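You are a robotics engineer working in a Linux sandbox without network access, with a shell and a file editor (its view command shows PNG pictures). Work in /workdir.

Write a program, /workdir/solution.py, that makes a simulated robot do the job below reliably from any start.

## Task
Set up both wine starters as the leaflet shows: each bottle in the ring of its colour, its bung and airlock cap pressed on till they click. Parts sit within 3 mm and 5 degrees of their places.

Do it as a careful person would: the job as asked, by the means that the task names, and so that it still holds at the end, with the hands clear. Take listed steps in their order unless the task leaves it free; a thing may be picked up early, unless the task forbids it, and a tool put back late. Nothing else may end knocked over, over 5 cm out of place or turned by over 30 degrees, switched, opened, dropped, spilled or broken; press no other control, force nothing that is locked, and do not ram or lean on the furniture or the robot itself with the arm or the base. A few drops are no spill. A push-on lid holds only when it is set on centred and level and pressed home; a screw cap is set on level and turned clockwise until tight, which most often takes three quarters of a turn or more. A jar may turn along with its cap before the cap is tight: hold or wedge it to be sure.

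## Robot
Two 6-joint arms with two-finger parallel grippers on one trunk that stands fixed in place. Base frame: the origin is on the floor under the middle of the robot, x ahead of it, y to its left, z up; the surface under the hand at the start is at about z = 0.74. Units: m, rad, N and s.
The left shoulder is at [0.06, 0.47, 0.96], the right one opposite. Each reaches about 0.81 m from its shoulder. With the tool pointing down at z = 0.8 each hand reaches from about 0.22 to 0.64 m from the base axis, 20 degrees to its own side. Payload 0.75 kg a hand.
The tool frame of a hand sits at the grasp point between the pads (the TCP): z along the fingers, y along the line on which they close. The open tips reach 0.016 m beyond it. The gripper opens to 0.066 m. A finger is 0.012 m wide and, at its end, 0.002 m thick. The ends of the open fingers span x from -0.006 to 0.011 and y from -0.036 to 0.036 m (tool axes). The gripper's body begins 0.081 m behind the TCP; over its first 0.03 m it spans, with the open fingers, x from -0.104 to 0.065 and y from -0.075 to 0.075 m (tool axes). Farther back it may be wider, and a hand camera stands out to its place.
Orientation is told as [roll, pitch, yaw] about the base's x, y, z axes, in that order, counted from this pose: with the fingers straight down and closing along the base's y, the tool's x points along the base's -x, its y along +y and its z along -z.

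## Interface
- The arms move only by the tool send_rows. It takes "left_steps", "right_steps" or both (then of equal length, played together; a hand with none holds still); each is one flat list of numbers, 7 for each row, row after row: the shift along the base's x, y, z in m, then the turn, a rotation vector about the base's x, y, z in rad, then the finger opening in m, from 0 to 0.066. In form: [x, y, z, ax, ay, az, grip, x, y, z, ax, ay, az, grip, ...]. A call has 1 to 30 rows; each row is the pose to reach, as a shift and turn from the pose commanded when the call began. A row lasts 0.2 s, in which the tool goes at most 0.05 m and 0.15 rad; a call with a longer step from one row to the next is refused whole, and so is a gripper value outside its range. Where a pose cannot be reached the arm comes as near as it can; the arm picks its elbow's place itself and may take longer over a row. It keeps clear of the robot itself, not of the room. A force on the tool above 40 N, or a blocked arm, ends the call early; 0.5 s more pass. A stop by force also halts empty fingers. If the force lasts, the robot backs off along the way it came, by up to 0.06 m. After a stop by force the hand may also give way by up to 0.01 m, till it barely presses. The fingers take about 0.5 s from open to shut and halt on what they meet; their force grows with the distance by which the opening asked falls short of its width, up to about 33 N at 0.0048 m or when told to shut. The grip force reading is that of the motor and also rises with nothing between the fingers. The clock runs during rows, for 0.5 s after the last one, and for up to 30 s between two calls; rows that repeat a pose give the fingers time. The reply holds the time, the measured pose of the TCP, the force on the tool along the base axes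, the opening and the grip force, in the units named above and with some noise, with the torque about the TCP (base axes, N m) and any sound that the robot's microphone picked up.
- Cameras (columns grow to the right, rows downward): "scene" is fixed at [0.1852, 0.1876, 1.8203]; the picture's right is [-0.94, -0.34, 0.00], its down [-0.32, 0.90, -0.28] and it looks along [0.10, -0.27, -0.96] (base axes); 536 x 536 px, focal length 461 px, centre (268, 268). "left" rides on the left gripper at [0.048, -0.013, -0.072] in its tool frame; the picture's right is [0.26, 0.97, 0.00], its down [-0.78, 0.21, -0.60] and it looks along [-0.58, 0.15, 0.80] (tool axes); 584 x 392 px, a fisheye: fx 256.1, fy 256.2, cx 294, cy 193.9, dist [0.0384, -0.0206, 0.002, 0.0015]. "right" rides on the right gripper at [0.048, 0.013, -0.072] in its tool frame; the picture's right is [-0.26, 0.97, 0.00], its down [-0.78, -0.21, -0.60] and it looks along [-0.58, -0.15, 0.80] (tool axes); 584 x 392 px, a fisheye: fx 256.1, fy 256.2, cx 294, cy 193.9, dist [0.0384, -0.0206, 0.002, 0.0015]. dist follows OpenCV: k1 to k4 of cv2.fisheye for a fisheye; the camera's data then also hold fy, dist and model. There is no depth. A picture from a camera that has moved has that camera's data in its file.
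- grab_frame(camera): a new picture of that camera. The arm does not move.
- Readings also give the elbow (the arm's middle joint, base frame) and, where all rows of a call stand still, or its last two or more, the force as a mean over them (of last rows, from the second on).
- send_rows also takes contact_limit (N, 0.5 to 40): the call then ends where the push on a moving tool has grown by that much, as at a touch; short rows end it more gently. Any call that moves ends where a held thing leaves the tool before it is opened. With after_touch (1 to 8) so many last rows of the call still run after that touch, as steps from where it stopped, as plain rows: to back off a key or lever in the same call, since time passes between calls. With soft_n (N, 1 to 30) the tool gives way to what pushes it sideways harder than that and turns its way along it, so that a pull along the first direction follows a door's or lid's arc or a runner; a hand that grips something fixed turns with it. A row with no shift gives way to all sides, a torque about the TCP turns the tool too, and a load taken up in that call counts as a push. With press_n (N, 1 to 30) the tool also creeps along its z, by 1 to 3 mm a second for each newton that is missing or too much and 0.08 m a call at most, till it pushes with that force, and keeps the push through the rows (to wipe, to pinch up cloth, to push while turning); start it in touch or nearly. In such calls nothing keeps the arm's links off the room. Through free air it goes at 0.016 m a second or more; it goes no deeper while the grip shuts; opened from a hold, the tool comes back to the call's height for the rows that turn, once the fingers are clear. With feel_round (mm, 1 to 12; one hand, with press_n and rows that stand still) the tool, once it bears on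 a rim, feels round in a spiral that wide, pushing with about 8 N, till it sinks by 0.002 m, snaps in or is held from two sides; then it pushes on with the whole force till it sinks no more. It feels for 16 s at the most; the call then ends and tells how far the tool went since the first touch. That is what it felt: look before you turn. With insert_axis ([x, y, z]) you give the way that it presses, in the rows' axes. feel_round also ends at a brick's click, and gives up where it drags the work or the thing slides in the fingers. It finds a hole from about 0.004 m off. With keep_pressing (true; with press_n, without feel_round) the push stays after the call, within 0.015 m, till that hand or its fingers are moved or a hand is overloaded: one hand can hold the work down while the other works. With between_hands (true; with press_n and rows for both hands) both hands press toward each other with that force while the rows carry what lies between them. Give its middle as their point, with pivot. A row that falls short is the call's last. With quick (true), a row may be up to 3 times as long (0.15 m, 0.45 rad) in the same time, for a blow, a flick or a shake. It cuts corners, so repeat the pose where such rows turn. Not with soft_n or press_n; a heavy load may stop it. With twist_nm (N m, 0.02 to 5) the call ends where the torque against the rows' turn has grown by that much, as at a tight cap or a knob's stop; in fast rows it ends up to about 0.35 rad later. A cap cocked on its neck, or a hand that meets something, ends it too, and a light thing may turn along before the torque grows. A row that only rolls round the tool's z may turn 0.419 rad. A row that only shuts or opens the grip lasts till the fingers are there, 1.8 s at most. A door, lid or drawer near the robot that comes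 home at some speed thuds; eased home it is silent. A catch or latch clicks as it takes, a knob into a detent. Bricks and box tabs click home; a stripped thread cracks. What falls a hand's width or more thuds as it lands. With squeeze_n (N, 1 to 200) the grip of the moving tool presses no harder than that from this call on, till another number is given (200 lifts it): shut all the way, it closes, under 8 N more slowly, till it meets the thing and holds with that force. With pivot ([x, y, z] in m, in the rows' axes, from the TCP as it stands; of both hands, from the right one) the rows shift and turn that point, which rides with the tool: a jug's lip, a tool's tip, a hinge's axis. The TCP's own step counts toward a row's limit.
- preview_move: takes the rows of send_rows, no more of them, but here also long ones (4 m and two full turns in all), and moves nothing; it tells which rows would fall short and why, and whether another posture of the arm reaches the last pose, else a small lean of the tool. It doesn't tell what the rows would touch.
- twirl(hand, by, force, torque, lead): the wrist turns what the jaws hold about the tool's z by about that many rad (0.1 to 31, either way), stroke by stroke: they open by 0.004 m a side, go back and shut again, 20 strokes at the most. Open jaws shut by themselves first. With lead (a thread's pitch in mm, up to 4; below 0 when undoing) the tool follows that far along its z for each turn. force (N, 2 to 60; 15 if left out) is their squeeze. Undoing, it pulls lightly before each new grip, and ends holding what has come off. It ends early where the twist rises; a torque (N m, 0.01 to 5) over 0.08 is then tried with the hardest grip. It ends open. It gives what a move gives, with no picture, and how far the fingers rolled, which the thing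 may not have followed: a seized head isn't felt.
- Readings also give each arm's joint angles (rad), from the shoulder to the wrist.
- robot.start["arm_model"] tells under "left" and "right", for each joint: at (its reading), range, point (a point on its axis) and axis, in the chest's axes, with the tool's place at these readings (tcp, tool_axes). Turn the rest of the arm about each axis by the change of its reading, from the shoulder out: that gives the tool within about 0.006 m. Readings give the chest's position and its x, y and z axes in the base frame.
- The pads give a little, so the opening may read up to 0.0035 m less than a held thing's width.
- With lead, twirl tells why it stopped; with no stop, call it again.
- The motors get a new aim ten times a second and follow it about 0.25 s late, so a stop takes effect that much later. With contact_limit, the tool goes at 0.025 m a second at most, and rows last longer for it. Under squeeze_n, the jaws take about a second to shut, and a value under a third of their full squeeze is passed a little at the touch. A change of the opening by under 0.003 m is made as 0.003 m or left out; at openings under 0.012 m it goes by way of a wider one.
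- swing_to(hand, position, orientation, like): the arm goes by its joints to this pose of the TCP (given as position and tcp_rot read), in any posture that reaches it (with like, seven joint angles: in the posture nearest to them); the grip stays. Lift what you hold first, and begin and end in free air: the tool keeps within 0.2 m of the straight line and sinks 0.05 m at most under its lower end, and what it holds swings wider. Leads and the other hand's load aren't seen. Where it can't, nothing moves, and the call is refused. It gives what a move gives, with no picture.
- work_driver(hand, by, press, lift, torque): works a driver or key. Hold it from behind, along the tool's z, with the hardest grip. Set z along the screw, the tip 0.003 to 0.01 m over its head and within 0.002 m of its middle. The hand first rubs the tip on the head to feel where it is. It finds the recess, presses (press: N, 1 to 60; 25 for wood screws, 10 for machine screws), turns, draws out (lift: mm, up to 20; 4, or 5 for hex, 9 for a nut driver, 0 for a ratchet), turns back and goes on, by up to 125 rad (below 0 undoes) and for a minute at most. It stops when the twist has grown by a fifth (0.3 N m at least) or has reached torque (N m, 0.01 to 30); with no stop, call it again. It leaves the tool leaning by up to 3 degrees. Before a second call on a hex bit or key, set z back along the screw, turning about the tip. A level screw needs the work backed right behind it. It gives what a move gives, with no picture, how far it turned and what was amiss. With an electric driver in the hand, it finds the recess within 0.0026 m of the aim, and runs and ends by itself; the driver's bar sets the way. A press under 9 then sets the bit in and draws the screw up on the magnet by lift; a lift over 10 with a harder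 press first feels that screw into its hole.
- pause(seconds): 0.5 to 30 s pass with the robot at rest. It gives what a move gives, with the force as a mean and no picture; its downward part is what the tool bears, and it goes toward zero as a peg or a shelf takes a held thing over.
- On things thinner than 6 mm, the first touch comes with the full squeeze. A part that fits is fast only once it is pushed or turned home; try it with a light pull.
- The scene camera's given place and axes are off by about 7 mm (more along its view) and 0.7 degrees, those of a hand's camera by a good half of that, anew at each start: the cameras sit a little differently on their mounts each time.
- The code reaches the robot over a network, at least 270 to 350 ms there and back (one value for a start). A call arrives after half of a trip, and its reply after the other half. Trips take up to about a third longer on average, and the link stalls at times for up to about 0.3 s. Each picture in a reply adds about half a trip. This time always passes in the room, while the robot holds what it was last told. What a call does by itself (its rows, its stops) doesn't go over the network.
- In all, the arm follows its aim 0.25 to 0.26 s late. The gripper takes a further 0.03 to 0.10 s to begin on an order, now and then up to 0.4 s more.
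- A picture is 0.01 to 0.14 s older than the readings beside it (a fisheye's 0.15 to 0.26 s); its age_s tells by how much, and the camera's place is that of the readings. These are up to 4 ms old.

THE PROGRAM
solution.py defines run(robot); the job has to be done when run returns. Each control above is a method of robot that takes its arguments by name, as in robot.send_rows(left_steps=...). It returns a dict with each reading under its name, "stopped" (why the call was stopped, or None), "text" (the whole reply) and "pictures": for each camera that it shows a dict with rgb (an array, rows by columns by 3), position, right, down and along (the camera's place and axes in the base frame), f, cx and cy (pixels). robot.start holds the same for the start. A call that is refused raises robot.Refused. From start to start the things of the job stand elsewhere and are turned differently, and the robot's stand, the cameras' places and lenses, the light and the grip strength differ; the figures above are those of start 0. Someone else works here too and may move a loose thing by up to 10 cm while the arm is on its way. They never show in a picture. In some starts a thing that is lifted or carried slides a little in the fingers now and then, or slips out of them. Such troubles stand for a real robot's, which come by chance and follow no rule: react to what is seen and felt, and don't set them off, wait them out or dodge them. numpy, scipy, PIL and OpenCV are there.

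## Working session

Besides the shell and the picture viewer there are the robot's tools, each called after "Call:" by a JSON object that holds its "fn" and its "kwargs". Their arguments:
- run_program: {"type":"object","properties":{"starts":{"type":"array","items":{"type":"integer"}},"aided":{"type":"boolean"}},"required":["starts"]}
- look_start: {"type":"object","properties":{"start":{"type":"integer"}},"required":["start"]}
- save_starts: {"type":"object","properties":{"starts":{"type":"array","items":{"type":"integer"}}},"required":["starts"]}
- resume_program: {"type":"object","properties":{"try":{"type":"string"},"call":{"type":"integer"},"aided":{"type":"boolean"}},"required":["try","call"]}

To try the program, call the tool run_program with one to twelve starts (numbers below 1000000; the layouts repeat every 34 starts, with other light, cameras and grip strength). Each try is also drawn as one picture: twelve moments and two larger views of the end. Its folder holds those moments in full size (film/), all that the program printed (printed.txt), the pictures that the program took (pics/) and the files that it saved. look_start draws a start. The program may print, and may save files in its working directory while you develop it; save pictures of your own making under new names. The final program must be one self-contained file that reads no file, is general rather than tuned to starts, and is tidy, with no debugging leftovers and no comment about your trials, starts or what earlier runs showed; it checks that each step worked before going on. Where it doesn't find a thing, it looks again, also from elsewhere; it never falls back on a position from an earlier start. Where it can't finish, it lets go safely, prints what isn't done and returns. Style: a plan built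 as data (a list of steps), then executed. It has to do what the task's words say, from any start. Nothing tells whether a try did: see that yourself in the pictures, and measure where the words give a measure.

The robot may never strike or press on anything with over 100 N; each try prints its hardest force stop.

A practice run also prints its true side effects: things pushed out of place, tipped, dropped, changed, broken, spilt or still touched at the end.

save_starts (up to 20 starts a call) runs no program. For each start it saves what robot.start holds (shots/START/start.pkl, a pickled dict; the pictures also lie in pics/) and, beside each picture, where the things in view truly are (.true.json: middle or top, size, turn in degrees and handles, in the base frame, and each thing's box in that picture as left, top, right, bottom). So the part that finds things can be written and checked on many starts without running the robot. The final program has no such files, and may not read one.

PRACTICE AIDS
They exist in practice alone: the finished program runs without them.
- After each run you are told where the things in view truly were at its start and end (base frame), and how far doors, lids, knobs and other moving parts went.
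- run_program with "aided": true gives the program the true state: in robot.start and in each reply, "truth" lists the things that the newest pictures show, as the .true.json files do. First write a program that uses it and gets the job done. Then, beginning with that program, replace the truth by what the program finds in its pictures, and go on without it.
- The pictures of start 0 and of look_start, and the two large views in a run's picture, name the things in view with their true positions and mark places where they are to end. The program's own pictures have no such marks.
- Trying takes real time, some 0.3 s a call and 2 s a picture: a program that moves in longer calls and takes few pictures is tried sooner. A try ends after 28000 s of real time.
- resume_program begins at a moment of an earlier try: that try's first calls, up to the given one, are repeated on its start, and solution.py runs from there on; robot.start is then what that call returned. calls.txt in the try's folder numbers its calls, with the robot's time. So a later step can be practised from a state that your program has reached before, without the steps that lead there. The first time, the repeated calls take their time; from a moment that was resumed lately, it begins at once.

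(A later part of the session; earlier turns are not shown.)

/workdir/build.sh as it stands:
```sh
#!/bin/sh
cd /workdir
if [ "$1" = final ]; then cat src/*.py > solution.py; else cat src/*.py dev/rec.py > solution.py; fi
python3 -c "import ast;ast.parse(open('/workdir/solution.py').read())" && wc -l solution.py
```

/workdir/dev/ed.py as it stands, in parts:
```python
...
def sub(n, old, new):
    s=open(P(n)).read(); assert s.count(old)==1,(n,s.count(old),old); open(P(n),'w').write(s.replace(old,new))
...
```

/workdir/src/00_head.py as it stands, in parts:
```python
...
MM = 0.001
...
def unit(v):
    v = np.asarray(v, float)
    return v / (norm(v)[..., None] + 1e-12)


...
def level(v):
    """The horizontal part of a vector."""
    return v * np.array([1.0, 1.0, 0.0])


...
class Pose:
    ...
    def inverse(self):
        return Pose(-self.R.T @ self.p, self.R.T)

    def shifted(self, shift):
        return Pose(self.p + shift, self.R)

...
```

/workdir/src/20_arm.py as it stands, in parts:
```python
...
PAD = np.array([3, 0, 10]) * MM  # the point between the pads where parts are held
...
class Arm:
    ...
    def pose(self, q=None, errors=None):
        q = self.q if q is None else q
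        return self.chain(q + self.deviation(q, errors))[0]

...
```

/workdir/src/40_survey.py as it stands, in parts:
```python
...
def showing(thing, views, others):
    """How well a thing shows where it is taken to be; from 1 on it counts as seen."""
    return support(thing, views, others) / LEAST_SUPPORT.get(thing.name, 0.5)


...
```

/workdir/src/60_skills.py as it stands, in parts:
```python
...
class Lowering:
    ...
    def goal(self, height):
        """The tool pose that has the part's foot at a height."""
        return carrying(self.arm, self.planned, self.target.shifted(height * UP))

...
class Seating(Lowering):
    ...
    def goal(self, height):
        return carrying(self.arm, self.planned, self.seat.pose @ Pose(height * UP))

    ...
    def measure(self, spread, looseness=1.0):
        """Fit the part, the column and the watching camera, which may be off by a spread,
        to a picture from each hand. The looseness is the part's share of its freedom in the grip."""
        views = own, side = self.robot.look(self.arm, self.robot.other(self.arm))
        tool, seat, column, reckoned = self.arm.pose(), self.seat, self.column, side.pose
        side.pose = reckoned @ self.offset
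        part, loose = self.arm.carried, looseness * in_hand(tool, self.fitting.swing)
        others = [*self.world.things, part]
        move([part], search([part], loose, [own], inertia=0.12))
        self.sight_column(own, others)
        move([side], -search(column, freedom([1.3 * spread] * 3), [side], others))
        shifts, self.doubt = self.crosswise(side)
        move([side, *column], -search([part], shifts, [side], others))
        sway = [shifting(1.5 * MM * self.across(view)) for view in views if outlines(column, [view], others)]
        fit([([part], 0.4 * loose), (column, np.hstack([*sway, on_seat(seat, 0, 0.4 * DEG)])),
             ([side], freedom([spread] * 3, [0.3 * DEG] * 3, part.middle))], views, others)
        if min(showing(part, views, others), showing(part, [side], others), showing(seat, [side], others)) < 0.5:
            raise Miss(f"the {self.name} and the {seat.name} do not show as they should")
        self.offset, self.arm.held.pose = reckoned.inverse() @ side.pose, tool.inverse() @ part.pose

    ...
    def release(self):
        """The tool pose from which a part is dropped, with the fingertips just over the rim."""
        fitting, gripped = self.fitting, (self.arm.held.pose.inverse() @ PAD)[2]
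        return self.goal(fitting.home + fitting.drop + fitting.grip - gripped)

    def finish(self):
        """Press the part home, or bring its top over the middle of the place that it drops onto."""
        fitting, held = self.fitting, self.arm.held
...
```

```bash
cd /workdir && cat src/20_arm.py src/30_sight.py
```

```text
# ---------------------------------------------------------------- arms

FINGERS_DOWN = np.diag([-1.0, 1.0, -1.0])
UPPER_ARM, ELBOW_BEND, FOREARM, HAND = np.hypot(0.3, 0.06), np.arctan2(0.06, 0.3), 0.3, 0.1997
JOINT_SIGNS = {"left": np.array([-1, 1, 1, -1, 1, -1]), "right": np.ones(6)}
# The joints are kept clear of their ends and of the stretched elbow and wrist.
JOINTS_LOW = np.array([-2.6, -1.6, 0.56, -2.8, 0.3, -2.85])
JOINTS_HIGH = np.array([2.6, 1.15, 2.85, 2.8, 2.12, 2.85])
FRICTION = np.array([4.3, 3.7, 5.2, 2.0, 1.6, 2.0]) * 1e-3  # the lag of a joint behind its aim
LOAD_FRICTION = np.array([0, 1.5, 0.5, 0, 0, 0]) * 1e-3  # further lag per N m
SOFTNESS = np.array([4.3, 4.3, 3.6, 13.0, 13.0, 40.0]) * 1e-3  # rad per N m
LINK_WEIGHTS = (5.0, 4.5, 2.0, 0.7)  # N at the elbow, the wrist, the pads and the hand's back
# What the readings miss: the offsets of the six joints, then the flex of three links in rad per N m.
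ERRORS_USUAL = np.array([0, 0, 0, 0, 0, 0, 1.2e-3, 2e-3, 3e-3])
ERRORS_SPREAD = np.array([1.7 * DEG] * 6 + [1e-3, 1.5e-3, 3e-3])
OPEN = 0.066
LIGHT_GRIP, FULL_GRIP = 8, 200
PAD = np.array([3, 0, 10]) * MM  # the point between the pads where parts are held


def tool_axes(yaw, pitch):
    """Fingers down, swung forward by the pitch and then turned by the yaw."""
    return about_z(yaw) @ about_y(-pitch) @ FINGERS_DOWN


class Arm:
    """One arm with its hand camera. Joint angles are as the motors read them, poses are true."""

    def __init__(self, robot, side):
        self.robot, self.side = robot, side
        start = robot.start
        self.shoulder = np.round(start["chest position"], 3) + start["arm_model"][side]["point"][1]
        self.errors = ERRORS_USUAL
        self.bias = np.zeros(6)
        self.opening, self.payload = OPEN, 0.0
        self.held = None  # the part in the hand, with its pose in the tool frame
        self.balance = np.ones(3, np.float32)  # the gains that take out the camera's colour cast
        self.read(start)
        self.aim = self.q + self.droop(self.q)
        self.mount = self.chain(self.q)[0].inverse() @ camera_pose(start["pictures"][side])

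    def chain(self, q):
        """The tool pose, the joint axes and a point on each axis, for exact joint angles."""
        waist = about_z(q[0])
        elbow = self.shoulder + UPPER_ARM * waist @ about_y(q[1] + ELBOW_BEND)[:, 2]
        forearm = waist @ about_y(q[1] + q[2])
        wrist = elbow + FOREARM * forearm[:, 2]
        rolled = forearm @ about_z(q[3])
        hand = rolled @ about_y(q[4]) @ about_z(q[5])
        axes = np.array([UP, waist[:, 1], waist[:, 1], forearm[:, 2], rolled[:, 1], hand[:, 2]])
        points = np.array([self.shoulder, self.shoulder, elbow, wrist, wrist, wrist])
        return Pose(wrist + HAND * hand[:, 2], hand), axes, points

    def jacobian(self, q, point=None):
        tool, axes, points = self.chain(q)
        return np.hstack([np.cross(axes, (tool.p if point is None else point) - points), axes]).T

    def gravity(self, q, payload=0.0):
        """The torque of the arm's and a payload's weight on each joint."""
        tool, axes, points = self.chain(q)
        places = np.array([points[2], points[3], tool @ PAD, tool @ [-0.1, 0, -0.1]])
        weights = np.tile(np.add(LINK_WEIGHTS, [0, 0, payload, 0]), (6, 1))
        weights[2:, 0] = 0
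        arms = weights @ places - weights.sum(1)[:, None] * points
        return arms[:, 0] * axes[:, 1] - arms[:, 1] * axes[:, 0]

    def droop(self, q):
        """What has to be added to a joint's aim for it to stand at q."""
        return self.bias - SOFTNESS * self.gravity(q, self.payload)

    def lag(self, q):
        return FRICTION + LOAD_FRICTION * np.abs(self.gravity(q, self.payload))

    def deviation(self, q, errors=None):
        """By how much the true joint angles differ from their readings."""
        errors = self.errors if errors is None else errors
        return errors[:6] + self.gravity(q) * [0, errors[6], errors[7], errors[8], errors[8], 0]

    def pose(self, q=None, errors=None):
        q = self.q if q is None else q
        return self.chain(q + self.deviation(q, errors))[0]

    def solve(self, pose, margin=0.0):
        """The joint readings for a tool pose, or None where the arm cannot take it well."""
        wrist = pose.p - HAND * pose.axis - self.shoulder
        cosine = (wrist @ wrist - UPPER_ARM ** 2 - FOREARM ** 2) / (2 * UPPER_ARM * FOREARM)
        if abs(cosine) > 1:
            return None
        bend, waist = np.arccos(cosine), bearing(wrist)
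        lean = np.arctan2(np.hypot(wrist[0], wrist[1]), wrist[2]) - ELBOW_BEND
        lean -= np.arctan2(FOREARM * np.sin(bend), UPPER_ARM + FOREARM * cosine)
        rest = (about_z(waist) @ about_y(lean + bend + ELBOW_BEND)).T @ pose.R
        q = np.array([waist, lean, bend + ELBOW_BEND, bearing(rest[:, 2]),
                      np.arccos(np.clip(rest[2, 2], -1, 1)), np.arctan2(rest[2, 1], -rest[2, 0])])
        q -= self.deviation(q)
        return q if np.all((q > JOINTS_LOW + margin) & (q < JOINTS_HIGH - margin)) else None

    @property
    def carried(self):
        """The held part where it is now."""
        return Thing(self.held.name, self.pose() @ self.held.pose)

    def heading(self, point):
        return bearing(point - self.shoulder)

    def read(self, reply):
        """Take in a reply. The coarse joint readings are refined by the finer pose reading."""
        q = np.delete(reply[self.side + "_joint angles"], 2) * JOINT_SIGNS[self.side]
        tool = self.chain(q)[0]
        axes = Rotation.from_euler("xyz", reply[self.side + "_tcp_rot"]).as_matrix() @ FINGERS_DOWN
        miss = np.r_[reply[self.side + "_position"] - tool.p, rotvec(axes @ tool.R.T)]
        self.q = q + self.joint_step(q, miss, [0.1 * MM] * 3 + [1.5e-3] * 3, 0.55e-3)
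        self.gap = reply[self.side + "_finger_gap"]
        self.force = np.array(reply[self.side + "_force"])

    def joint_step(self, q, miss, miss_spread, joint_spread, point=None):
        """The joint motion that best makes up for a miss in position and rotation."""
        jacobian = self.jacobian(q, point)
        weighted = jacobian.T / np.square(miss_spread)
        stiffness = np.eye(6) / np.square(joint_spread)
        return np.linalg.solve(weighted @ jacobian + stiffness, weighted @ miss)

    def rows(self, aims):
        start = self.chain(self.aim)[0]
        poses = [self.chain(aim)[0] for aim in aims]
        return [float(value) for pose in poses
                for value in (*(pose.p - start.p), *rotvec(pose.R @ start.R.T), self.opening)]

    def send(self, aims, **options):
        """Play joint aims, one per row."""
        for first in range(0, len(aims), 30):
            batch = aims[first:first + 30]
            reply = self.robot.send_rows(**{self.side + "_steps": self.rows(batch)}, **options)
            self.robot.take_in(reply)
            self.aim = batch[-1]
            if reply["stopped"] or any("out of reach" in key for key in reply):
                self.aim = self.q
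                self.swing(self.q)
                kind = Overload if "force" in str(reply["stopped"]) else Trouble
                raise kind(f"the {self.side} arm was {reply['stopped'] or 'out of reach'}")

    def follow(self, path, speed=1.0):
        """Run through closely spaced joint positions. Friction alone can set off the force stop
        of a stretched arm, so after one such stop the rest is tried more slowly."""
        try:
            self.sweep(path, speed)
        except Overload:
            self.sweep(path[norm(np.array(path) - self.q).argmin():], speed / 2)

    def sweep(self, path, speed):
        """Play a path smoothly, with the aims ahead of friction and droop."""
        path = np.array([self.q, *path])
        poses = [self.chain(q)[0] for q in path]
        lengths = [max(norm(b.p - a.p) / 0.03, norm(rotvec(b.R @ a.R.T)) / 0.09, step / 0.12, 1e-6)
                   for a, b, step in zip(poses, poses[1:], np.abs(np.diff(path, axis=0)).max(1))]
        marks = np.r_[0, np.cumsum(lengths)] / speed
        count = int(marks[-1] + 3)
        pace = np.minimum(np.minimum(np.arange(count), np.arange(count)[::-1]) + 0.6, 2.6)
        stops = np.cumsum(pace) / pace.sum() * marks[-1]
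        aims, way, last = [], np.zeros(6), self.q
        for q in np.array([np.interp(stops, marks, joint) for joint in path.T]).T:
            moving = np.abs(q - last) > 1e-3
            way, last = np.where(moving, np.sign(q - last), way), np.where(moving, q, last)
            aims.append(q + self.droop(q) + way * self.lag(q))
        self.send(aims + aims[-1:])
        self.bias = self.bias + 0.3 * np.clip(path[-1] - self.q, -0.015, 0.015) * np.abs(way)

    def line(self, start, goal):
        """Joint positions along a straight move of the tool, or None if it cannot be made."""
        twist = rotvec(goal.R @ start.R.T)
        count = int(max(norm(goal.p - start.p) / 0.015, norm(twist) / 0.08) + 1)
        path = [self.solve(Pose(start.p + share * (goal.p - start.p), turn(share * twist) @ start.R))
                for share in np.arange(1, count + 1) / count]
        if any(q is None for q in path) or (count > 1 and np.abs(np.diff(path, axis=0)).max() > 0.6):
            return None
        return path

    def glide(self, goal, speed=0.4):
        path = self.line(self.pose(), goal)
        if path is None:
            raise Trouble(f"the {self.side} arm cannot make a move")
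        self.follow(path, speed)

    def miss(self, goal, point):
        """The shift of a point of the tool, and the turn, that are left to reach a pose."""
        pose = self.pose()
        return np.r_[goal @ point - pose @ point, rotvec(goal.R @ pose.R.T)]

    def step(self, goal, point, rows=1):
        """Make one small move toward a pose, over so many rows, and learn from how it came out."""
        spread = [0.15 * MM, 0.15 * MM, 0.4 * MM] + [5e-3] * 3
        change = self.joint_step(self.q, self.miss(goal, point), spread, 4e-3, self.pose() @ point)
        before, wanted = self.q, self.q + change
        lead = np.sign(change) * (np.abs(change) > 0.6e-3) * self.lag(wanted)
        self.ramp(wanted + self.droop(wanted) + lead, rows)
        stuck = (self.q - before) * change < 0.3 * change ** 2
        self.bias = self.bias + 0.35 * (wanted - self.q) + 0.15 * stuck * lead

    def settle(self, goal, point, tolerance, tries=8):
        """Edge a point of the tool to its goal; in height, thrice the tolerance will do."""
        for _ in range(tries):
            miss = self.miss(goal, point)
            if norm(miss[:3] * [1, 1, 1 / 3]) < tolerance and norm(miss[3:]) < 1.6 * DEG:
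                break
            self.step(goal, point)

    def ramp(self, aim, rows=1):
        count = int(np.abs(aim - self.aim).max() / 0.03) + rows
        self.send([*np.linspace(self.aim, aim, count + 1)[1:], aim])

    def bear(self, payload):
        """Stay in place with another load; a negative one is a push downward."""
        self.payload = payload
        self.ramp(self.q + self.droop(self.q))

    def grip(self, opening, squeeze=FULL_GRIP):
        self.opening = opening
        self.send([self.aim] * 3, squeeze_n=squeeze)

    def swing(self, q):
        """Go by the joints to an absolute position, which also renews the commanded pose."""
        aim = q + self.droop(q)
        pose = self.chain(aim)[0]
        self.robot.take_in(self.robot.swing_to(
            hand=self.side, position=pose.p.tolist(),
            orientation=Rotation.from_matrix(pose.R @ FINGERS_DOWN).as_euler("xyz").tolist(),
            like=np.insert(aim * JOINT_SIGNS[self.side], 2, 0).tolist()))
        self.aim = aim


class Robot:
    """The robot's controls together with its two arms, which are kept up to date."""

    def __init__(self, controls):
        self.controls, self.clicks = controls, 0
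        self.arms = [Arm(self, side) for side in ("left", "right")]

    def __getattr__(self, name):
        return getattr(self.controls, name)

    def take_in(self, reply):
        self.clicks += any(sound in str(reply.get("heard")) for sound in ("click", "snap"))
        for arm in self.arms:
            arm.read(reply)

    def other(self, arm):
        return self.arms[arm is self.arms[0]]

    def look(self, *arms):
        """Let the arms come to rest, then take a picture with each."""
        self.take_in(self.pause(seconds=0.5))
        return [View(self.grab_frame(camera=arm.side)["pictures"][arm.side], arm) for arm in arms]


# ---------------------------------------------------------------- pictures

TABLE_COLOUR = np.array([0.27, 0.33, 0.39], np.float32)
# The mix of red, green and blue that is higher on a thing than beside it; any change for pale ones.
CHANNELS = {"red": (1.2, -1.3, 0), "purple": (1.2, -2.9, 1.5), "yellow": (0.1, 1.1, -1.2), "pale": (0, 0, 0),
            "white": (0.2, 0.2, 0.6), "dark": (-0.6, -0.3, -0.1), "plum": (1.3, -1.9, -0.1), "apple": (0.6, 0.6, -1.2)}
CLEAR_EDGE = 0.06  # contrast from which an edge counts in full


def camera_pose(picture):
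    axes = np.column_stack([picture["right"], picture["down"], picture["along"]])
    return Pose(np.array(picture["position"], float), Rotation.from_matrix(axes).as_matrix())


class View:
    """A picture from a hand camera, with the camera's pose and the fingers that hide part of it."""

    def __init__(self, picture, arm):
        self.arm, self.q, self.gap = arm, arm.q.copy(), arm.gap
        self.focal = np.array([picture["f"], picture["fy"]])
        self.centre = np.array([picture["cx"], picture["cy"]])
        self.lens = np.r_[picture["dist"][::-1], 1]
        self.rgb = cv2.GaussianBlur(np.asarray(picture["rgb"], np.float32) / 255, (0, 0), 0.7)
        self.hands = [(each, each.q.copy(), each.gap) for each in arm.robot.arms]
        self.place()

    def place(self):
        """Reckon the pose from the arm's present calibration."""
        self.pose = self.arm.pose(self.q) @ self.arm.mount
        self.fingers = [block for arm, q, gap in self.hands for block in finger_blocks(arm.pose(q), gap)]

    def project(self, points):
        local = (points - self.pose.p) @ self.pose.R
        aside = np.hypot(local[..., 0], local[..., 1]) + 1e-12
        angle = np.minimum(np.arctan2(aside, local[..., 2]), 1.3)
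        scale = angle * np.polyval(self.lens, angle ** 2) / aside
        return self.centre + self.focal * local[..., :2] * scale[..., None]

    def rays(self, pixels):
        offset = (pixels - self.centre) / self.focal
        angle = bent = norm(offset)
        for _ in range(6):
            angle = bent / np.polyval(self.lens, angle ** 2)
        return np.column_stack([unit(offset) * np.sin(angle)[:, None], np.cos(angle)]) @ self.pose.R.T

    def covers(self, pixels, border=4):
        rows = pixels[..., 1]
        return (norm(pixels - self.centre) < 278 - border) & (rows > border) & (rows < len(self.rgb) - border)

    def sees(self, points, others=()):
        seen = self.covers(self.project(points))
        for other in (*self.fingers, *others):
            seen[seen] = ~other.pierced(points[seen], self.pose.p)
        return seen

    def colours(self, pixels):
        return sample(self.rgb, pixels) * self.arm.balance


def sample(image, pixels):
    """Values of an image at a two-dimensional array of pixel positions."""
    return cv2.remap(image, pixels.astype(np.float32), None, cv2.INTER_LINEAR, borderMode=cv2.BORDER_REPLICATE)


class Outline:
    """The points of a thing's edges that a view should show, and what the picture has there."""

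    def __init__(self, thing, view, others=()):
        lines = list(thing.lines(view))
        self.points, along, outward = (np.vstack([line[i] for line in lines]) for i in (1, 2, 3))
        self.mix = np.repeat([CHANNELS[line[0]] for line in lines], [len(line[1]) for line in lines], 0)
        sight = unit(self.points - view.pose.p)
        others = [other for other in others if other is not thing and in_line(other, thing, view)]
        seen = view.sees(self.points - 0.5 * MM * sight, others) & (norm(np.cross(along, sight)) > 0.15)
        self.points, self.mix, self.thing, self.view = self.points[seen], self.mix[seen], thing, view
        self.pixels = view.project(self.points)
        self.slopes = np.stack([view.project(self.points + step) - self.pixels for step in 1e-5 * np.eye(3)], -1) / 1e-5
        self.normals = unit(np.einsum("nij,nj->ni", self.slopes, along[seen]))[:, ::-1] * [1, -1]
        self.normals *= np.sign(np.einsum("ni,nij,nj->n", self.normals, self.slopes, outward[seen]))[:, None]

    def __len__(self):
        return len(self.points)

    def contrast(self, pixels, width):
        """How strongly the colour falls off outward at pixels (trials by points)."""
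        step = self.view.colours(pixels - width * self.normals) - self.view.colours(pixels + width * self.normals)
        return np.where(self.mix.any(1), (step * self.mix).sum(-1), norm(step) * 0.6)

    def edges(self, reach):
        """The way in pixels from each point to the best edge within reach, and that edge's weight."""
        steps = np.arange(-reach - 0.5, reach + 0.6, 0.5)
        contrast = self.contrast(self.pixels + steps[:, None, None] * self.normals, 1.0)
        before, here, after = contrast[:-2], contrast[1:-1], contrast[2:]
        merit = here * (here >= before) * (here > after) * np.exp(-0.5 * (steps[1:-1, None] / reach) ** 2)
        best = merit.argmax(0), np.arange(len(self))
        before, here, after = before[best], here[best], after[best]
        ways = steps[1:-1][best[0]] + 0.25 * (before - after) / np.minimum(before - 2 * here + after, -1e-6)
        weights = np.clip(1.5 * here / CLEAR_EDGE - 0.5, 0, 1) * (merit[best] > 0)
        return np.where(weights > 0, ways, 0), weights

    def gradient(self):
        """How far each point moves along its normal for each of the six numbers of a motion."""
        shift = np.einsum("ni,nij->nj", self.normals, self.slopes)
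        return np.hstack([shift, np.cross(self.points, shift)])


def outlines(things, views, others):
    every = (Outline(thing, view, others) for thing, view in itertools.product(things, views))
    return [outline for outline in every if len(outline) > 5]


def in_line(other, thing, view):
    """Whether another thing is near enough to the line of sight to hide something of a thing."""
    way = thing.middle - view.pose.p
    nearest = view.pose.p + np.clip((other.middle - view.pose.p) @ way / (way @ way), 0, 1) * way
    return norm(nearest - other.middle) < sum(each.height / 2 + each.radius for each in (other, thing))


# ---------------------------------------------------------------- fitting outlines to pictures

def freedom(shifts, turns=(0, 0, 0), pivot=(0, 0, 0), axes=np.eye(3)):
    """Possible motions as columns of likely size: shifts along the axes and turns about them.
    A motion is a shift and a small turn, which takes a point p to p + shift + turn x p."""
    columns = [np.r_[size * axis, 0, 0, 0] for size, axis in zip(shifts, axes.T) if size]
    columns += [size * np.r_[np.cross(pivot, axis), axis] for size, axis in zip(turns, axes.T) if size]
    return np.array(columns).T


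def shifting(shifts):
    """The freedom to make the shifts that are given as columns."""
    return np.pad(shifts, [(0, 3), (0, 0)])


def move(bodies, motion):
    for body in bodies:
        body.pose = Pose(body.pose.p + motion[:3] + np.cross(motion[3:], body.pose.p), turn(motion[3:]) @ body.pose.R)


def search(things, motions, views, others=(), inertia=0.0):
    """The motion that brings things near their places in the pictures, by ever finer random trials.
    With inertia they stay unless that share of their outline more is matched elsewhere."""
    random, best = np.random.default_rng(0), np.zeros((1, motions.shape[1]))
    shown = outlines(things, views, others)
    for size, width, count in ((1.3, 3.0, 700), (0.55, 2.5, 300), (0.25, 2.0, 200), (0.12, 1.5, 150)):
        steps = size * random.uniform(0.3, 1.7, (count, 1)) * random.standard_normal((count, best.shape[1]))
        trials = np.vstack([best, best[np.arange(count) % len(best)] + steps])
        shifts, turns = np.split((trials @ motions.T)[:, None], 2, axis=2)
        score = inertia * sum(map(len, shown)) * np.exp(-4 * norm(trials) ** 2) - 0.5 * norm(trials) ** 2
        for outline in shown:
            pixels = outline.view.project(outline.points + shifts + np.cross(turns, outline.points))
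            score += np.tanh(outline.contrast(pixels, width) / (2.5 * CLEAR_EDGE)).sum(1)
        best = trials[np.argsort(-score)[:8]]
    return motions @ best[0]


def fit(free, views, others=(), reaches=(4, 3, 2, 1.5, 1.5)):
    """Move groups of things or views, each within its freedom, till the outlines lie on edges."""
    things = dict.fromkeys(body for group, _ in free for body in group if body not in views)
    counts = np.cumsum([motions.shape[1] for _, motions in free])
    state = np.zeros(counts[-1])
    for reach in reaches:
        stiffness, pull = np.eye(len(state)), -state
        for outline in outlines(things, views, others):
            ways, weights = outline.edges(reach)
            weights = weights / (1 + (2.5 * ways / reach) ** 2) / 0.8 ** 2
            slopes = outline.gradient() @ np.hstack(
                [motions * ((outline.thing in group) - (outline.view in group)) for group, motions in free])
            # Blur lets a whole outline grow or shrink a little, which says nothing of its place.
            weighted = slopes.T * weights
            weighted -= np.outer(weighted.sum(1), weights) / (weights.sum() + 1 / 0.35 ** 2)
            stiffness, pull = stiffness + weighted @ slopes, pull + weighted @ ways
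        step = np.linalg.solve(stiffness, pull)
        state += step
        for (group, motions), share in zip(free, np.split(step, counts)):
            move(group, motions @ share)


def support(thing, views, others=()):
    """The share of a thing's outline that lies on edges; little where little of it is in view."""
    found = [outline.edges(1.5) for outline in outlines([thing], views, others)]
    count = sum(len(ways) for ways, _ in found)
    return sum(weights @ (np.abs(ways) < 1.1) for ways, weights in found) / max(count, 24)
```

```bash
cd /workdir/dev && cat b5.py && cat b7.py && cat ed.py && cat ../src/50_space.py
```

```text
from b3 import *
S.SHAPES['top']=(S.Drum(29.3,29.3,11,'white','face'),)
S.SHAPES['rim']=(S.Drum(77,77,18.1,'white','face',14.9),)
R=[]; last=None
for run,n,a,v,t in peeks(sys.argv[1]):
    if run!=last: L=rawload(run); lines=open(f'/workdir/runs/{run}/trace.txt').read().split('\n'); last=run
    rim=S.Thing('rim',a.pose); S.fit([([rim],S.freedom([.002]*3))],[v],())
    b=S.Thing('top',S.home_pose('bell',rim)); sh=S.locate(b,S.freedom([.002,.002,0]),[v],())
    d=(b.middle-S.Thing('top',S.home_pose('bell',rim)).middle)*1e3
    k=next(i for i,l in enumerate(lines) if f'fit {n} ' in l)
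    lg=max(i for i in range(k) if 'let_go' in lines[i]); fin=max(i for i in range(k) if 'finish' in lines[i])
    if k-lg>6 or lg-fin>16: continue
    c=int(re.match(r'\[(\d+)',lines[lg]).group(1)); side='left' if 'left_steps' in L[c+1]['kw'] else 'right'
    if side+'_tcp_rot' not in L[c]['reply']: continue
    Rt=S.Rotation.from_euler('xyz',L[c]['reply'][side+'_tcp_rot']).as_matrix()@S.FINGERS_DOWN
    y=S.unit(S.level(Rt[:,1])); x=np.cross(y,S.UP); H=np.array([x,y]); pitch=np.degrees(S.angle_between(Rt[:,2],-S.UP))
    def rel(e):
        T=e['reply'].get('truth') or []
        for b in T:
            if b['name']=='airlock bell' and b['centre'][2]>.94:
                for q in T:
                    if q['name']=='airlock' and S.norm(np.subtract(q['centre'],a.middle))<.01 and S.norm(np.subtract(q['centre'],b['centre'])[:2])<.01: return np.subtract(b['centre'],q['centre'])*1e3,b['tilt'],q['tilt']
    r=rel(L[c])
    m=re.search(r'step \[(.*?)\]',lines[lg-1]); est=np.array(m.group(1).split(),float) if m else np.full(3,np.nan)
    me=max(i for i in range(k) if ' err [' in lines[i] and 'peek' not in lines[i]); err=np.array(re.search(r'err \[(.*?)\]',lines[me]).group(1).split(),float)
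    if r is None: continue
    sg=np.array([1,1 if side=='left' else -1])
    row=np.r_[pitch,H@est*sg,-H@err*sg,H@r[0]*sg,H@t*sg,H@d*sg,r[1],r[2],lg-fin-2]; R.append(row)
    print(run[:3],run[9:].ljust(2),side[0],row.round(1))
R=np.array(R); print('pitch est(2) measerr(2) pre(2) post(2) peek(2) tilts steps'); print(np.nanmean(R,0)); print(np.nanstd(R,0))
for nm,x in (('pre-est',R[:,5:7]-R[:,1:3]),('post-pre',R[:,7:9]-R[:,5:7]),('peek-est',R[:,9:11]-R[:,1:3]),('peek-pre',R[:,9:11]-R[:,5:7])): print(nm,np.nanmean(x,0),np.nanstd(x,0))
from fv import *
import re
np.set_printoptions(precision=0,suppress=True,linewidth=200)
def rel(e,c):
    T=e.get('reply',{}).get('truth') or []; out={}
    for t in T:
        if t['centre'][2]>.93 and S.norm(np.subtract(t['centre'],c)[:2])<.012: out[t['name']]=t
    return out
for f in sorted(glob.glob(f'/workdir/runs/{sys.argv[1]}/trace.txt')):
    run=f.split('/')[-2]; L=rawload(run); lines=open(f).read().split('\n'); on=False; rows=[]
    for l in lines:
        if 'PICK' in l: on='PICK cap' in l; rows=[]
        if on and ' step [' in l: rows.append((int(re.match(r'\[(\d+)',l).group(1)),np.array(re.search(r'step \[(.*?)\]',l).group(1).split(),float)))
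        if on and 'let_go' in l and rows:
            caps=[t for t in L[rows[-1][0]]['reply'].get('truth') or [] if t['name']=='airlock cap' and t['centre'][2]>.96]
            best=None
            for cap in caps:
                seq=[(c,p,rel(L[c],cap['centre'])) for c,p in rows]
                seq=[(c,p,r) for c,p,r in seq if len(r)==3]
                if seq and seq[0][2]['airlock cap']['centre'][2]>.98: best=seq
            if best:
                s=''; last=None
                for c,p,r in best:
                    b=(np.subtract(r['airlock bell']['centre'],r['airlock']['centre'])*1e3)[:2]; k=np.subtract(r['airlock cap']['centre'],r['airlock']['centre'])*1e3
                    big=last is not None and (S.norm(b-last)>1.2 or abs(r['airlock bell']['tilt']-r['airlock']['tilt'])>1.5)
                    if k[2]<50: s+=f" {'*' if big else ''}{k[2]+33:.0f}({S.norm(k[:2]):.0f},{r['airlock cap']['tilt']})"
                    if last is None: first=b
                    last=b
                print(run[:3],run[9:],first,last,'d%.1f'%S.norm(first-last),s[:110])
            on=False
import glob
def P(n): return glob.glob(f'/workdir/src/{n}*.py')[0] if not n.startswith('/') else n
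def sub(n, old, new):
    s=open(P(n)).read(); assert s.count(old)==1,(n,s.count(old),old); open(P(n),'w').write(s.replace(old,new))
def between(n, a, b, new):
    s=open(P(n)).read(); i=s.index(a); j=s.index(b,i) if b else len(s); open(P(n),'w').write(s[:i]+new+s[j:])
# ---------------------------------------------------------------- keeping clear

# The hand's body and camera as spheres (x, y, z, radius) in the tool frame, in millimetres.
HAND_BODY = np.array([(x, y, -96, 18) for x in (-20, 20) for y in (-60, -36, -12, 12, 36, 60)]
                     + [(x, y, -96, 18) for x in (-45, -67, -88) for y in (-7, 7)]
                     + [(50, y, -88, 21) for y in (-12, 12)] + [(0, 0, z, 46) for z in (-135, -168, -200)]) * MM
FINGER = np.array([(x, y, 16 - back, 0.5 + back / 25) for back in (0, 7, 15, 25, 37, 51, 67, 83)
                   for x in (7.3 + 0.25 * back, 3 - 0.05 * back, -1.3 - 0.36 * back)
                   for y in (0.5 + back / 25, 2 + 0.4 * back)]) * MM
ROOM = 25 * MM  # the clearance kept on the way


def spheres(arm, q, gap, held=None):
    """Centres and radii that cover the fingers, the hand, the arm and a held part."""
    tool, _, (shoulder, _, elbow, wrist, _, _) = arm.chain(q + arm.deviation(q))
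    local = [(FINGER + [0, gap / 2, 0, 0]) * [1, side, 1, 1] for side in (-1, 1)] + [HAND_BODY]
    if held:
        local.append(np.pad(held.pose @ held.surface, [(0, 0), (0, 1)]))
    local = np.vstack(local)
    links = np.vstack([np.linspace(wrist, elbow, 7), np.linspace(elbow, shoulder, 6)[1:3]])
    return np.vstack([tool @ local[:, :3], links]), np.r_[local[:, 3], np.full(len(links), 0.048)]


def clearances(arm, path, gap, obstacles, held=None):
    """The least distance to the table and to obstacles at each of some joint positions."""
    centres, radii = map(np.array, zip(*(spheres(arm, q, gap, held) for q in path)))
    least = centres[..., 2] - TABLE - radii
    fingers = least[:, :2 * len(FINGER)]
    fingers += np.minimum(12 * fingers, 12 * MM)  # they may come close to the table
    for obstacle in obstacles:
        least = np.minimum(least, obstacle.distance(centres) - radii)
    return least.min(1)


class Limb:
    """An arm, at one or more joint positions, as an obstacle for the other."""

    def __init__(self, arm, *path):
        self.centres, self.radii = map(np.concatenate, zip(*(spheres(arm, q, OPEN, arm.held) for q in path or [arm.q])))

    def distance(self, points):
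        gaps = cdist(points.reshape(-1, 3), self.centres) - self.radii
        return gaps.min(1).reshape(points.shape[:-1]) - 10 * MM


def raised(arm, q, height):
    """A straight way up to a height, drawn toward the shoulder or away from it as reach demands."""
    start = arm.pose(q)
    if start.p[2] > height - 0.01:
        return []
    inward = unit(level(arm.shoulder - start.p))
    paths = [arm.line(start, start.shifted((height - start.p[2]) * UP + pull * inward))
             for pull in (0, 0.03, -0.03, 0.06, -0.06, 0.1, 0.15)]
    return min(filter(None, paths), key=lambda path: max(strain(path[-1]), strain(q) + 0.3), default=None)


def sweeps(arm, start, goal):
    """Ways between two joint positions: round the shoulder with the tool steady, then by the joints."""
    count = int(np.abs(goal - start).max() / 0.035) + 3
    ends = [arm.pose(q) for q in (start, goal)]
    turns = [arm.heading(pose.p) for pose in ends]
    first, last = (pose.turned(about_z(-angle), arm.shoulder) for pose, angle in zip(ends, turns))
    spin = bearing(last.R[:, 1]) - bearing(first.R[:, 1])
    spin = (spin + np.pi) % (2 * np.pi) - np.pi
    lean = rotvec(about_z(-spin) @ last.R @ first.R.T)
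    path = [arm.solve(Pose(first.p + share * (last.p - first.p), about_z(share * spin) @ turn(share * lean) @ first.R)
                      .turned(about_z(turns[0] + share * (turns[1] - turns[0])), arm.shoulder))
            for share in np.linspace(0, 1, count)]
    if all(q is not None for q in path) and np.abs(np.diff(path, axis=0)).max() < 0.35:
        yield path[1:]
    yield list(np.linspace(start, goal, count)[1:])


def route(arm, goal, obstacles):
    """The lowest way to joint positions that keeps clear, as legs: up, across and down."""
    best, best_lack = None, np.inf
    for height in np.r_[0, np.arange(0.84, 1.25, 0.04)]:
        up, down = raised(arm, arm.q, height), raised(arm, goal, height)
        if up is None or down is None or (height and not up and not down):
            continue
        for across in sweeps(arm, [arm.q, *up][-1], [goal, *down][-1]):
            legs = [leg for leg in (up, across, [goal, *down][-2::-1] if down else []) if len(leg)]
            path = [arm.q, *itertools.chain(*legs)]
            poses = [arm.pose(q) for q in path]
            if arm.held and arm.held.name in BANDS:
                leans = [angle_between((pose @ arm.held.pose).axis, UP) for pose in poses]
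                if max(leans) > leans[0] + 13 * DEG:
                    continue
            clear = clearances(arm, path, arm.gap, obstacles, arm.held)
            gone = np.r_[0, np.cumsum(norm(np.diff([pose.p for pose in poses], axis=0)))]
            wanted = np.minimum(ROOM, np.minimum(clear[0] + 0.1 * gone, clear[-1] + 0.1 * (gone[-1] - gone)))
            lack = (wanted - clear).max()
            if lack < 2 * MM:
                return legs
            if lack < best_lack and np.all(clear > np.minimum(wanted - 4 * MM, 10 * MM)):
                best, best_lack = legs, lack
    if best is None:
        raise Trouble(f"there is no free way for the {arm.side} arm")
    return best


# ---------------------------------------------------------------- choosing holds and outlooks

BACK_OFF, LIFT = 75 * MM, 45 * MM
# Angles between the fingers and a part's axis, in degrees; beyond 65 a part cannot be seated.
PITCHES = (35, 44, 27, 18, 55, 8, 65, 78, 90, 102, 115, 130, 145, -5, -25, -40, -55, -65, -78, -90, -102, -115, -130, -145)
USUAL_SPARE, LEAST_SPARE = 22 * MM, 11 * MM  # by how much the open hand is wider than a part


@dataclass
class Hold:
    cost: float
    arm: Arm
    tool: Pose
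    opening: float


def backed(tool, way=BACK_OFF):
    return tool @ Pose(-way * UP)


def opening_for(name, spare=USUAL_SPARE):
    return min(FITTINGS[name].width + spare, OPEN)


def strain(q):
    """A cost for joint positions that are near their ends, stretch the elbow or twist the wrist."""
    margin = np.minimum(q - JOINTS_LOW, JOINTS_HIGH - q)
    return 16 * np.sum(np.maximum([0.25, 0.25, 0.5, 0.25, 0.25, 0.25] - margin, 0) ** 2) + 0.15 * abs(q[3]) + 0.1 * abs(q[5])


def grasp_for(name, pitch):
    """The pose of the tool in the frame of a part that it holds with its fingers at a pitch."""
    axes, fitting = tool_axes(0, pitch * DEG), FITTINGS[name]
    grip = fitting.grip - np.interp(abs(pitch), [35, 55], [0, fitting.lower])
    if abs(pitch) > 90:
        grip = min(grip, Thing(name, None).height - 10 * MM)
    return Pose(grip * UP - axes @ PAD, axes)


def best_hold(arm, name, pose, grasp, obstacles, random, margin=0.06, spares=(USUAL_SPARE,)):
    """The best way round its axis for an arm to have a part at a pose in a grasp, or None."""
    if norm(pose.p - arm.shoulder) > 0.92:
        return None
    options = []
    for spin in np.arange(0, 360, 10) * DEG:
        tool = pose @ Pose(np.zeros(3), about_z(spin)) @ grasp
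        if tool.R[2, 2] < -0.35 and abs(tool.R[2, 1]) < 0.5:
            ends = (tool, tool.shifted(LIFT * UP), backed(tool), backed(tool, BACK_OFF / 2))
            path = list(itertools.takewhile(lambda q: q is not None, (arm.solve(end, margin) for end in ends)))
            if len(path) == len(ends):
                cost = max(map(strain, path)) + 4 * abs(tool.R[2, 1]) + random()
                options += [(cost + 2 * rank, tool, path, opening_for(name, spare)) for rank, spare in enumerate(spares)]
    best = None
    for cost, tool, path, opening in sorted(options, key=lambda option: option[0]):
        if best and cost > best.cost:
            break
        clear = clearances(arm, path, opening, obstacles).min()
        cost += 5 * max(1 - clear / ROOM, 0) ** 2 + max(5 - clear / MM, 0)
        if clear > 1 * MM and (not best or cost < best.cost):
            best = Hold(cost, arm, tool, opening)
    return best


def best_move(arms, part, target, obstacles, seated, random):
    """The cheapest pair of holds that takes a part to a target pose in one grip, or None.
    With no target, a lying part is only to be taken up, and will swing upright in the grip."""
    best, least = None, np.inf
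    swing, model = 0 if target else 90, Thing(part.name, Pose(np.zeros(3)))
    costs = sorted((min(abs(pitch - swing * np.sign(pitch) - FITTINGS[part.name].pitch) / 22, 3), pitch) for pitch in PITCHES)
    for (cost, pitch), arm in itertools.product(costs, arms):
        grasp = grasp_for(part.name, pitch)
        cramped = (model.distance(grasp @ HAND_BODY[:, :3]) - HAND_BODY[:, 3]).min() < 18 * MM
        if cost < least - 0.7 and not cramped and not (seated and abs(pitch) > 65):
            pick = best_hold(arm, part.name, part.pose, grasp, obstacles[0], random, spares=(USUAL_SPARE, LEAST_SPARE))
            place = best_hold(arm, part.name, target, grasp, obstacles[1], random) if pick and target else pick
            if place and cost + pick.cost + place.cost < least:
                best, least = (pick, place), cost + pick.cost + place.cost
    return best and Move(least, part, target, seated, *best)


@dataclass
class Move:
    cost: float
    part: Thing
    target: Pose
    seats: bool
    pick: Hold
    place: Hold


def looks_across(arm, point, direction, backdrops, tried):
    """Ways (cost, line of sight, tool axes) to see a point from the side, across a direction.
    Lines of sight that end on a backdrop, or that are like ones tried before, cost more."""
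    around = point + 35 * MM * np.vstack([np.eye(3), -np.eye(3)])
    for azimuth, dip in grid(np.arange(0, 360, 15), (24, 36, 50)) * DEG:
        sight, crossing = about_z(azimuth) @ about_y(dip)[:, 0], abs(np.sin(azimuth - bearing(direction)))
        if crossing > 0.55 and sight @ level(point - arm.shoulder) > -0.1:
            cost = 3 * (1 - crossing) + dip / (40 * DEG)
            cost += 1.5 * sum(other.pierced(around, point + sight).mean() for other in backdrops)
            cost += 2 * sum(angle_between(sight, other) < 22 * DEG for other in tried)
            for aside, tip in ((0, 16), (-25, 12), (25, 12)):
                yield cost + abs(aside) / 60, sight, tool_axes(azimuth + aside * DEG, (90 - tip) * DEG - dip)


def looks_down(arm, point):
    """Ways to see a point from steeply above; a rolled hand brings its camera farther out."""
    heading = arm.heading(point)
    for dip, pitch, roll in itertools.product((86, 79, 72, 65), range(0, 61, 15), range(-150, 151, 30)):
        sight = about_z(heading) @ about_y(dip * DEG)[:, 0]
        axes = tool_axes(heading, pitch * DEG) @ about_z(roll * DEG)
        right, down, along = sight @ axes @ arm.mount.R
        if abs(right) < along and -0.62 * along < down < 0:
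            yield (86 - dip) / 10 + abs(roll) / 150, sight, axes


def outlook(arm, point, looks, obstacles, hiding, random):
    """The best joint positions for one of some ways to see a point, or None."""
    options = [(cost + 8 * distance + random(), point - distance * sight, axes)
               for (cost, sight, axes), distance in itertools.product(looks, (0.15, 0.18, 0.22, 0.27, 0.35))]
    best, least = None, np.inf
    for cost, eye, axes in sorted(options, key=lambda option: option[0]):
        tool = Pose(eye - axes @ arm.mount.p, axes)
        q = arm.solve(tool) if cost < least else None
        if q is not None and cost + strain(q) < least:
            around = point + 22 * MM * np.vstack([np.eye(3), -np.eye(3)])
            seen = not any(other.pierced(around, eye).any() for other in (*hiding, *finger_blocks(tool, OPEN)))
            if seen and clearances(arm, [q], OPEN, obstacles)[0] > ROOM:
                best, least = q, cost + strain(q)
    return best
```

```bash
cd /workdir/dev && python3 - <<'E'
from ed import *
sub('60','''        if min(showing(part, views, others), showing(part, [side], others), showing(seat, [side], others)) < 0.5:
''','''        shown = showing(part, views, others), showing(part, [side], others) / looseness, showing(seat, [side], others)
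        if min(shown) < 0.5:
''')
sub('60','''        """The tool pose from which a part is dropped, with the fingertips just over the rim."""
        fitting, gripped = self.fitting, (self.arm.held.pose.inverse() @ PAD)[2]
        return self.goal(fitting.home + fitting.drop + fitting.grip - gripped)
''','''        """The tool pose from which a part is dropped, with the fingertips just over the rim.
        Slanting fingers let it fall a little ahead of them, so they stay back by as much."""
        fitting, gripped = self.fitting, (self.arm.held.pose.inverse() @ PAD)[2]
        tool = self.goal(fitting.home + fitting.drop + fitting.grip - gripped)
        return tool.shifted(0.8 * MM * unit(level(tool.R[:, 0])))
''')
E
cd /workdir && cp -r src src_bak6 && ./build.sh && grep -n "def showing" -A12 src/*.py; cat tr.sh; cat dev/rec.py | head -120
```

```text
2126 solution.py
src/40_survey.py:232:def showing(thing, views, others):
src/40_survey.py-233-    """How well a thing shows where it is taken to be; from 1 on it counts as seen."""
src/40_survey.py-234-    return support(thing, views, others) / LEAST_SUPPORT.get(thing.name, 0.5)
src/40_survey.py-235-
src/40_survey.py-236-
src/40_survey.py-237-def locate(thing, motions, views, others):
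src/40_survey.py-238-    """Fit a thing to the views and tell how well it shows in them."""
src/40_survey.py-239-    move([thing], search([thing], motions, views, others))
src/40_survey.py-240-    fit([([thing], motions)], views, others)
src/40_survey.py-241-    return showing(thing, views, others)
src/40_survey.py-242-
src/40_survey.py-243-
src/40_survey.py-244-def identify(name, poses, freedom_of, views, others):
#!/bin/sh
# digest of a run's traces
for f in /workdir/runs/$1*/trace.txt; do echo "== $f"; grep "TROUBLE\|DROPPED\|RELAY\|STAND\|stand_up\|WAY True\|accept\|REFUSED\|hold False\|!!\|end;${2:+\|$2}" $f | grep -v "'snap'}" | cut -c1-${W:-170}; done


# ---- development recorder (not part of the final program)
import pickle as _pickle, copy as _copy, time as _time
np.set_printoptions(precision=1, suppress=True, linewidth=200)
_LOG, _TXT, _NOW = [], open('trace.txt', 'w'), [0.0]
def _say(*a):
    print(f'[{len(_LOG) - 1} {_NOW[0]:.0f}s]', *a, file=_TXT, flush=True)
class _Recorder:
    def __init__(self, robot):
        self._r = robot; self.start = robot.start; self.Refused = robot.Refused
        _LOG.append(dict(name='start', reply=dict(robot.start)))
    def __getattr__(self, name):
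        def call(**kw):
            try: reply = getattr(self._r, name)(**kw)
            except self.Refused as e:
                _LOG.append(dict(name=name, kw=kw, refused=str(e))); _say('REFUSED', name, e); raise
            keep = dict(reply); keep.pop('text', None)
            if keep.get('pictures'): keep['pictures'] = {c: dict(p, rgb=cv2.imencode('.png', np.asarray(p['rgb'], np.uint8))[1]) for c, p in keep['pictures'].items()}
            _LOG.append(dict(name=name, kw=kw, reply=keep)); _NOW[0] = reply.get('time_s', _NOW[0])
            odd = {k: v for k, v in reply.items() if not k.startswith(('left_', 'right_', 'chest', 'truth', 'pictures', 'text', 'time_s', 'stops so', 'taken', 'head pan')) and 'allow a turn' not in k and v is not None}
            if odd and name != 'preview_move': _say('   !!', str(odd)[:260])
            return reply
        return call
def _plain(t): return (t.name, t.pose.p.copy(), t.pose.R.copy())
def _wrap(owner, name, before=None, after=None):
    get = owner.get if isinstance(owner, dict) else lambda n, d=None: getattr(owner, n, d)
    f = get(name, None)
    if f is None: return
    def g(*a, **k):
        if before: before(*a, **k)
        try: r = f(*a, **k)
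        except Trouble as e:
            if not getattr(e, 'told', 0): _say('TROUBLE in', name, ':', e); e.told = 1
            raise
        if after: after(r, *a, **k)
        return r
    if isinstance(owner, dict): owner[name] = g
    else: setattr(owner, name, g)
_G = globals()
def _tag(views, *a, **k):
    for i, v in enumerate(views): v.index = len(_LOG) - len(views) + i
_wrap(Robot, 'look', after=_tag)
_FITS, _QUIET = [], [0]
def _after_fit(r, free, views, others=(), *a, **k):
    if _QUIET[0]: return
    things = list(dict.fromkeys(b for g, _ in free for b in g if isinstance(b, Thing)))
    _FITS.append(dict(things=[_plain(t) for t in things], others=[_plain(t) for t in others if t not in things and isinstance(t, Thing)],
                      views=[(v.index, v.pose.p.copy(), v.pose.R.copy(), [(b.pose.p, b.pose.R, b.faces) for b in v.fingers], v.arm.balance) for v in views]))
    _say('    fit', len(_FITS) - 1, ' '.join(f"{t.name}:" + '/'.join(f'{showing(t, [v], others):.1f}' for v in views) for t in things))
_wrap(_G, 'fit', after=_after_fit)
def _q1(*a, **k): _QUIET[0] = 1; _say('survey')
def _q0(r, w, *a, **k):
    _QUIET[0] = 0
    _say('stock', ' '.join(f"{t.name}{(t.pose.p * 1e3).round().astype(int).tolist()}" + ('' if t.pose.axis[2] > .99 else f'z{t.pose.axis[2]:.2f}') for t in w.world.things).replace(', ', ','))
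    _LOG[-1]['calibration'] = [(a.errors, a.mount.p, a.mount.R, a.balance) for a in w.arms]
_wrap(Worker, 'survey', _q1, _q0)
def _hand(arm):
    h = arm.held.pose; g = h.inverse() @ PAD * 1e3
    return f'pad-on-part h{g[2]:.1f} r{norm(g[:2]):.1f} tilt{np.degrees(angle_between((arm.pose() @ h).axis, UP)):.1f} gap{arm.gap * 1e3:.1f}'
def _pos(s): 
    return f'{s.position() * 1e3} ang{np.degrees(angle_between((s.arm.pose() @ s.arm.held.pose).axis, (s.target or s.seat.pose).axis)):.1f}'
_wrap(Worker, 'reach_for', lambda w, hold, part: _say('PICK', part.name, hold.arm.side, f'cost {hold.cost:.1f} pitch {np.degrees(angle_between(-hold.tool.axis, part.pose.axis)):.0f}', part.pose.p * 1e3))
_wrap(Worker, 'find_again', after=lambda r, w, arm, part, *a: _say('  found', part.pose.p * 1e3, f'tilt{np.degrees(angle_between(part.pose.axis, UP)):.1f}'))
def _htrue(arm):
    p = Thing(arm.held.name, arm.pose() @ arm.held.pose); t = _truth(p, .06)
    return f"true {(np.array(t['centre']) - p.middle) * 1e3} tilt {t['tilt']}" if t else ''
_wrap(Worker, 'finds_in_hand', after=lambda r, w, arm: _say('  hold', r, _hand(arm), _htrue(arm)))
def _truth(thing, d=.03):
    c = [t for t in _LOG[-1].get('reply', {}).get('truth') or [] if t['name'] == _TN.get(thing.name) and norm(np.array(t['centre']) - thing.middle) < d]
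    return min(c, key=lambda t: norm(np.array(t['centre']) - thing.middle)) if c else None
_wrap(_G, 'wrong_way_round', after=lambda r, part, view: _say('  WAY', r, part.name, 'fit', len(_FITS) - 1, f'tilt {np.degrees(angle_between(part.pose.axis, UP)):.0f}', 'true', (_truth(part) or {}).get('tilt')) if part.name in BORES else 0)
_wrap(Seating, 'measure', lambda s, *a, **k: _say('  before ', _pos(s)) if s.arm.held else 0, lambda r, s, *a, **k: _say('  measure', _pos(s), _hand(s.arm), f'seat tilt{np.degrees(angle_between(s.seat.pose.axis, UP)):.1f}', 'offset', s.offset.p * 1e3) if s.arm.held else 0)
_TN = {'bung': 'bored bung', 'airlock': 'airlock', 'bell': 'airlock bell', 'cap': 'airlock cap', 'plum bottle': 'plum starter bottle', 'apple bottle': 'apple starter bottle'}
def _true(thing):
    for e in _LOG[:-4:-1]:
        c = [np.array(t['centre']) for t in e.get('reply', {}).get('truth') or [] if t['name'] == _TN.get(thing.name) and norm(np.array(t['centre']) - thing.middle) < .03]
        if c: return min(c, key=lambda c: norm(c - thing.middle))
def _true_rel(part, seat):
    a, b = _true(part), _true(seat)
    return '' if a is None or b is None else f'TRUE {(a - b) * 1e3} err {((part.middle - seat.middle) - (a - b)) * 1e3}'
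_wrap(Seating, 'measure', after=lambda r, s, *a, **k: _say('    ', s.name, _true_rel(Thing(s.name, s.arm.pose() @ s.arm.held.pose), s.seat)))
def _red(r, airlock, view):
    bell = Thing('bell', home_pose('bell', airlock)); _say('  peek red', round(float(r), 2), _true_rel(bell, airlock))
_wrap(_G, 'bell_shows', after=_red)
_SEAT = [None]
for _n in ('enter', 'finish', 'press', 'retreat'):
    _wrap(Lowering if _n == 'press' else Seating, _n, lambda s, *a, _n=_n, **k: (_SEAT.__setitem__(0, s), _say(' ', _n)), lambda r, s, *a, **k: _SEAT.__setitem__(0, None))
def _after_step(r, arm, goal, point, *a):
    s = _SEAT[0]
    if s and s.arm.held: _say('      step', _pos(s), f'load {arm.payload:.0f} fz {arm.force[2]:.0f} gap {arm.gap * 1e3:.1f}')
    else: _say('      step miss', arm.miss(goal, point)[:3] * 1e3)
_wrap(Arm, 'step', after=_after_step)
for _n in ('let_go', 'watch', 'seat', 'set_down', 'withdraw', 'choose', 'rise', 'put_away', 'reseat', 'accept', 'tour', 'stand_up'): _wrap(Worker, _n, lambda *a, _n=_n, **k: _say(' ', _n))
def _pre(w, name, stack):
    if name == 'bell' and PEEK_EMPTY: w.peek(top_of(stack))
PEEK_EMPTY = False
_wrap(Worker, 'advance', _pre); _wrap(Worker, 'conclude')
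TRIES = 6
def _home(part, seat):
    m = home_pose(part.name, seat).inverse() @ part.pose
    _say('  home?', part.name, (m @ (part.height / 2 * UP) - part.height / 2 * UP) * 1e3, f'tilt{np.degrees(angle_between(m.axis, UP)):.1f}')
_wrap(_G, 'at_home', _home); _wrap(Seating, 'inspect')
_wrap(Worker, 'choose', after=lambda r, *a: _say('  move cost', f'{r.cost:.1f}', 'seats' if r.seats else f'RELAY to {r.target.p * 1e3} z{r.target.axis[2]:.1f}' if r.target else 'STAND'))
_run = run
def run(robot):
    try: _run(_Recorder(robot))
    finally:
        _LOG[0]['fits'] = _FITS; _pickle.dump(_LOG, open('log.pkl', 'wb')); _say('end; cpu', round(_time.process_time()))
```

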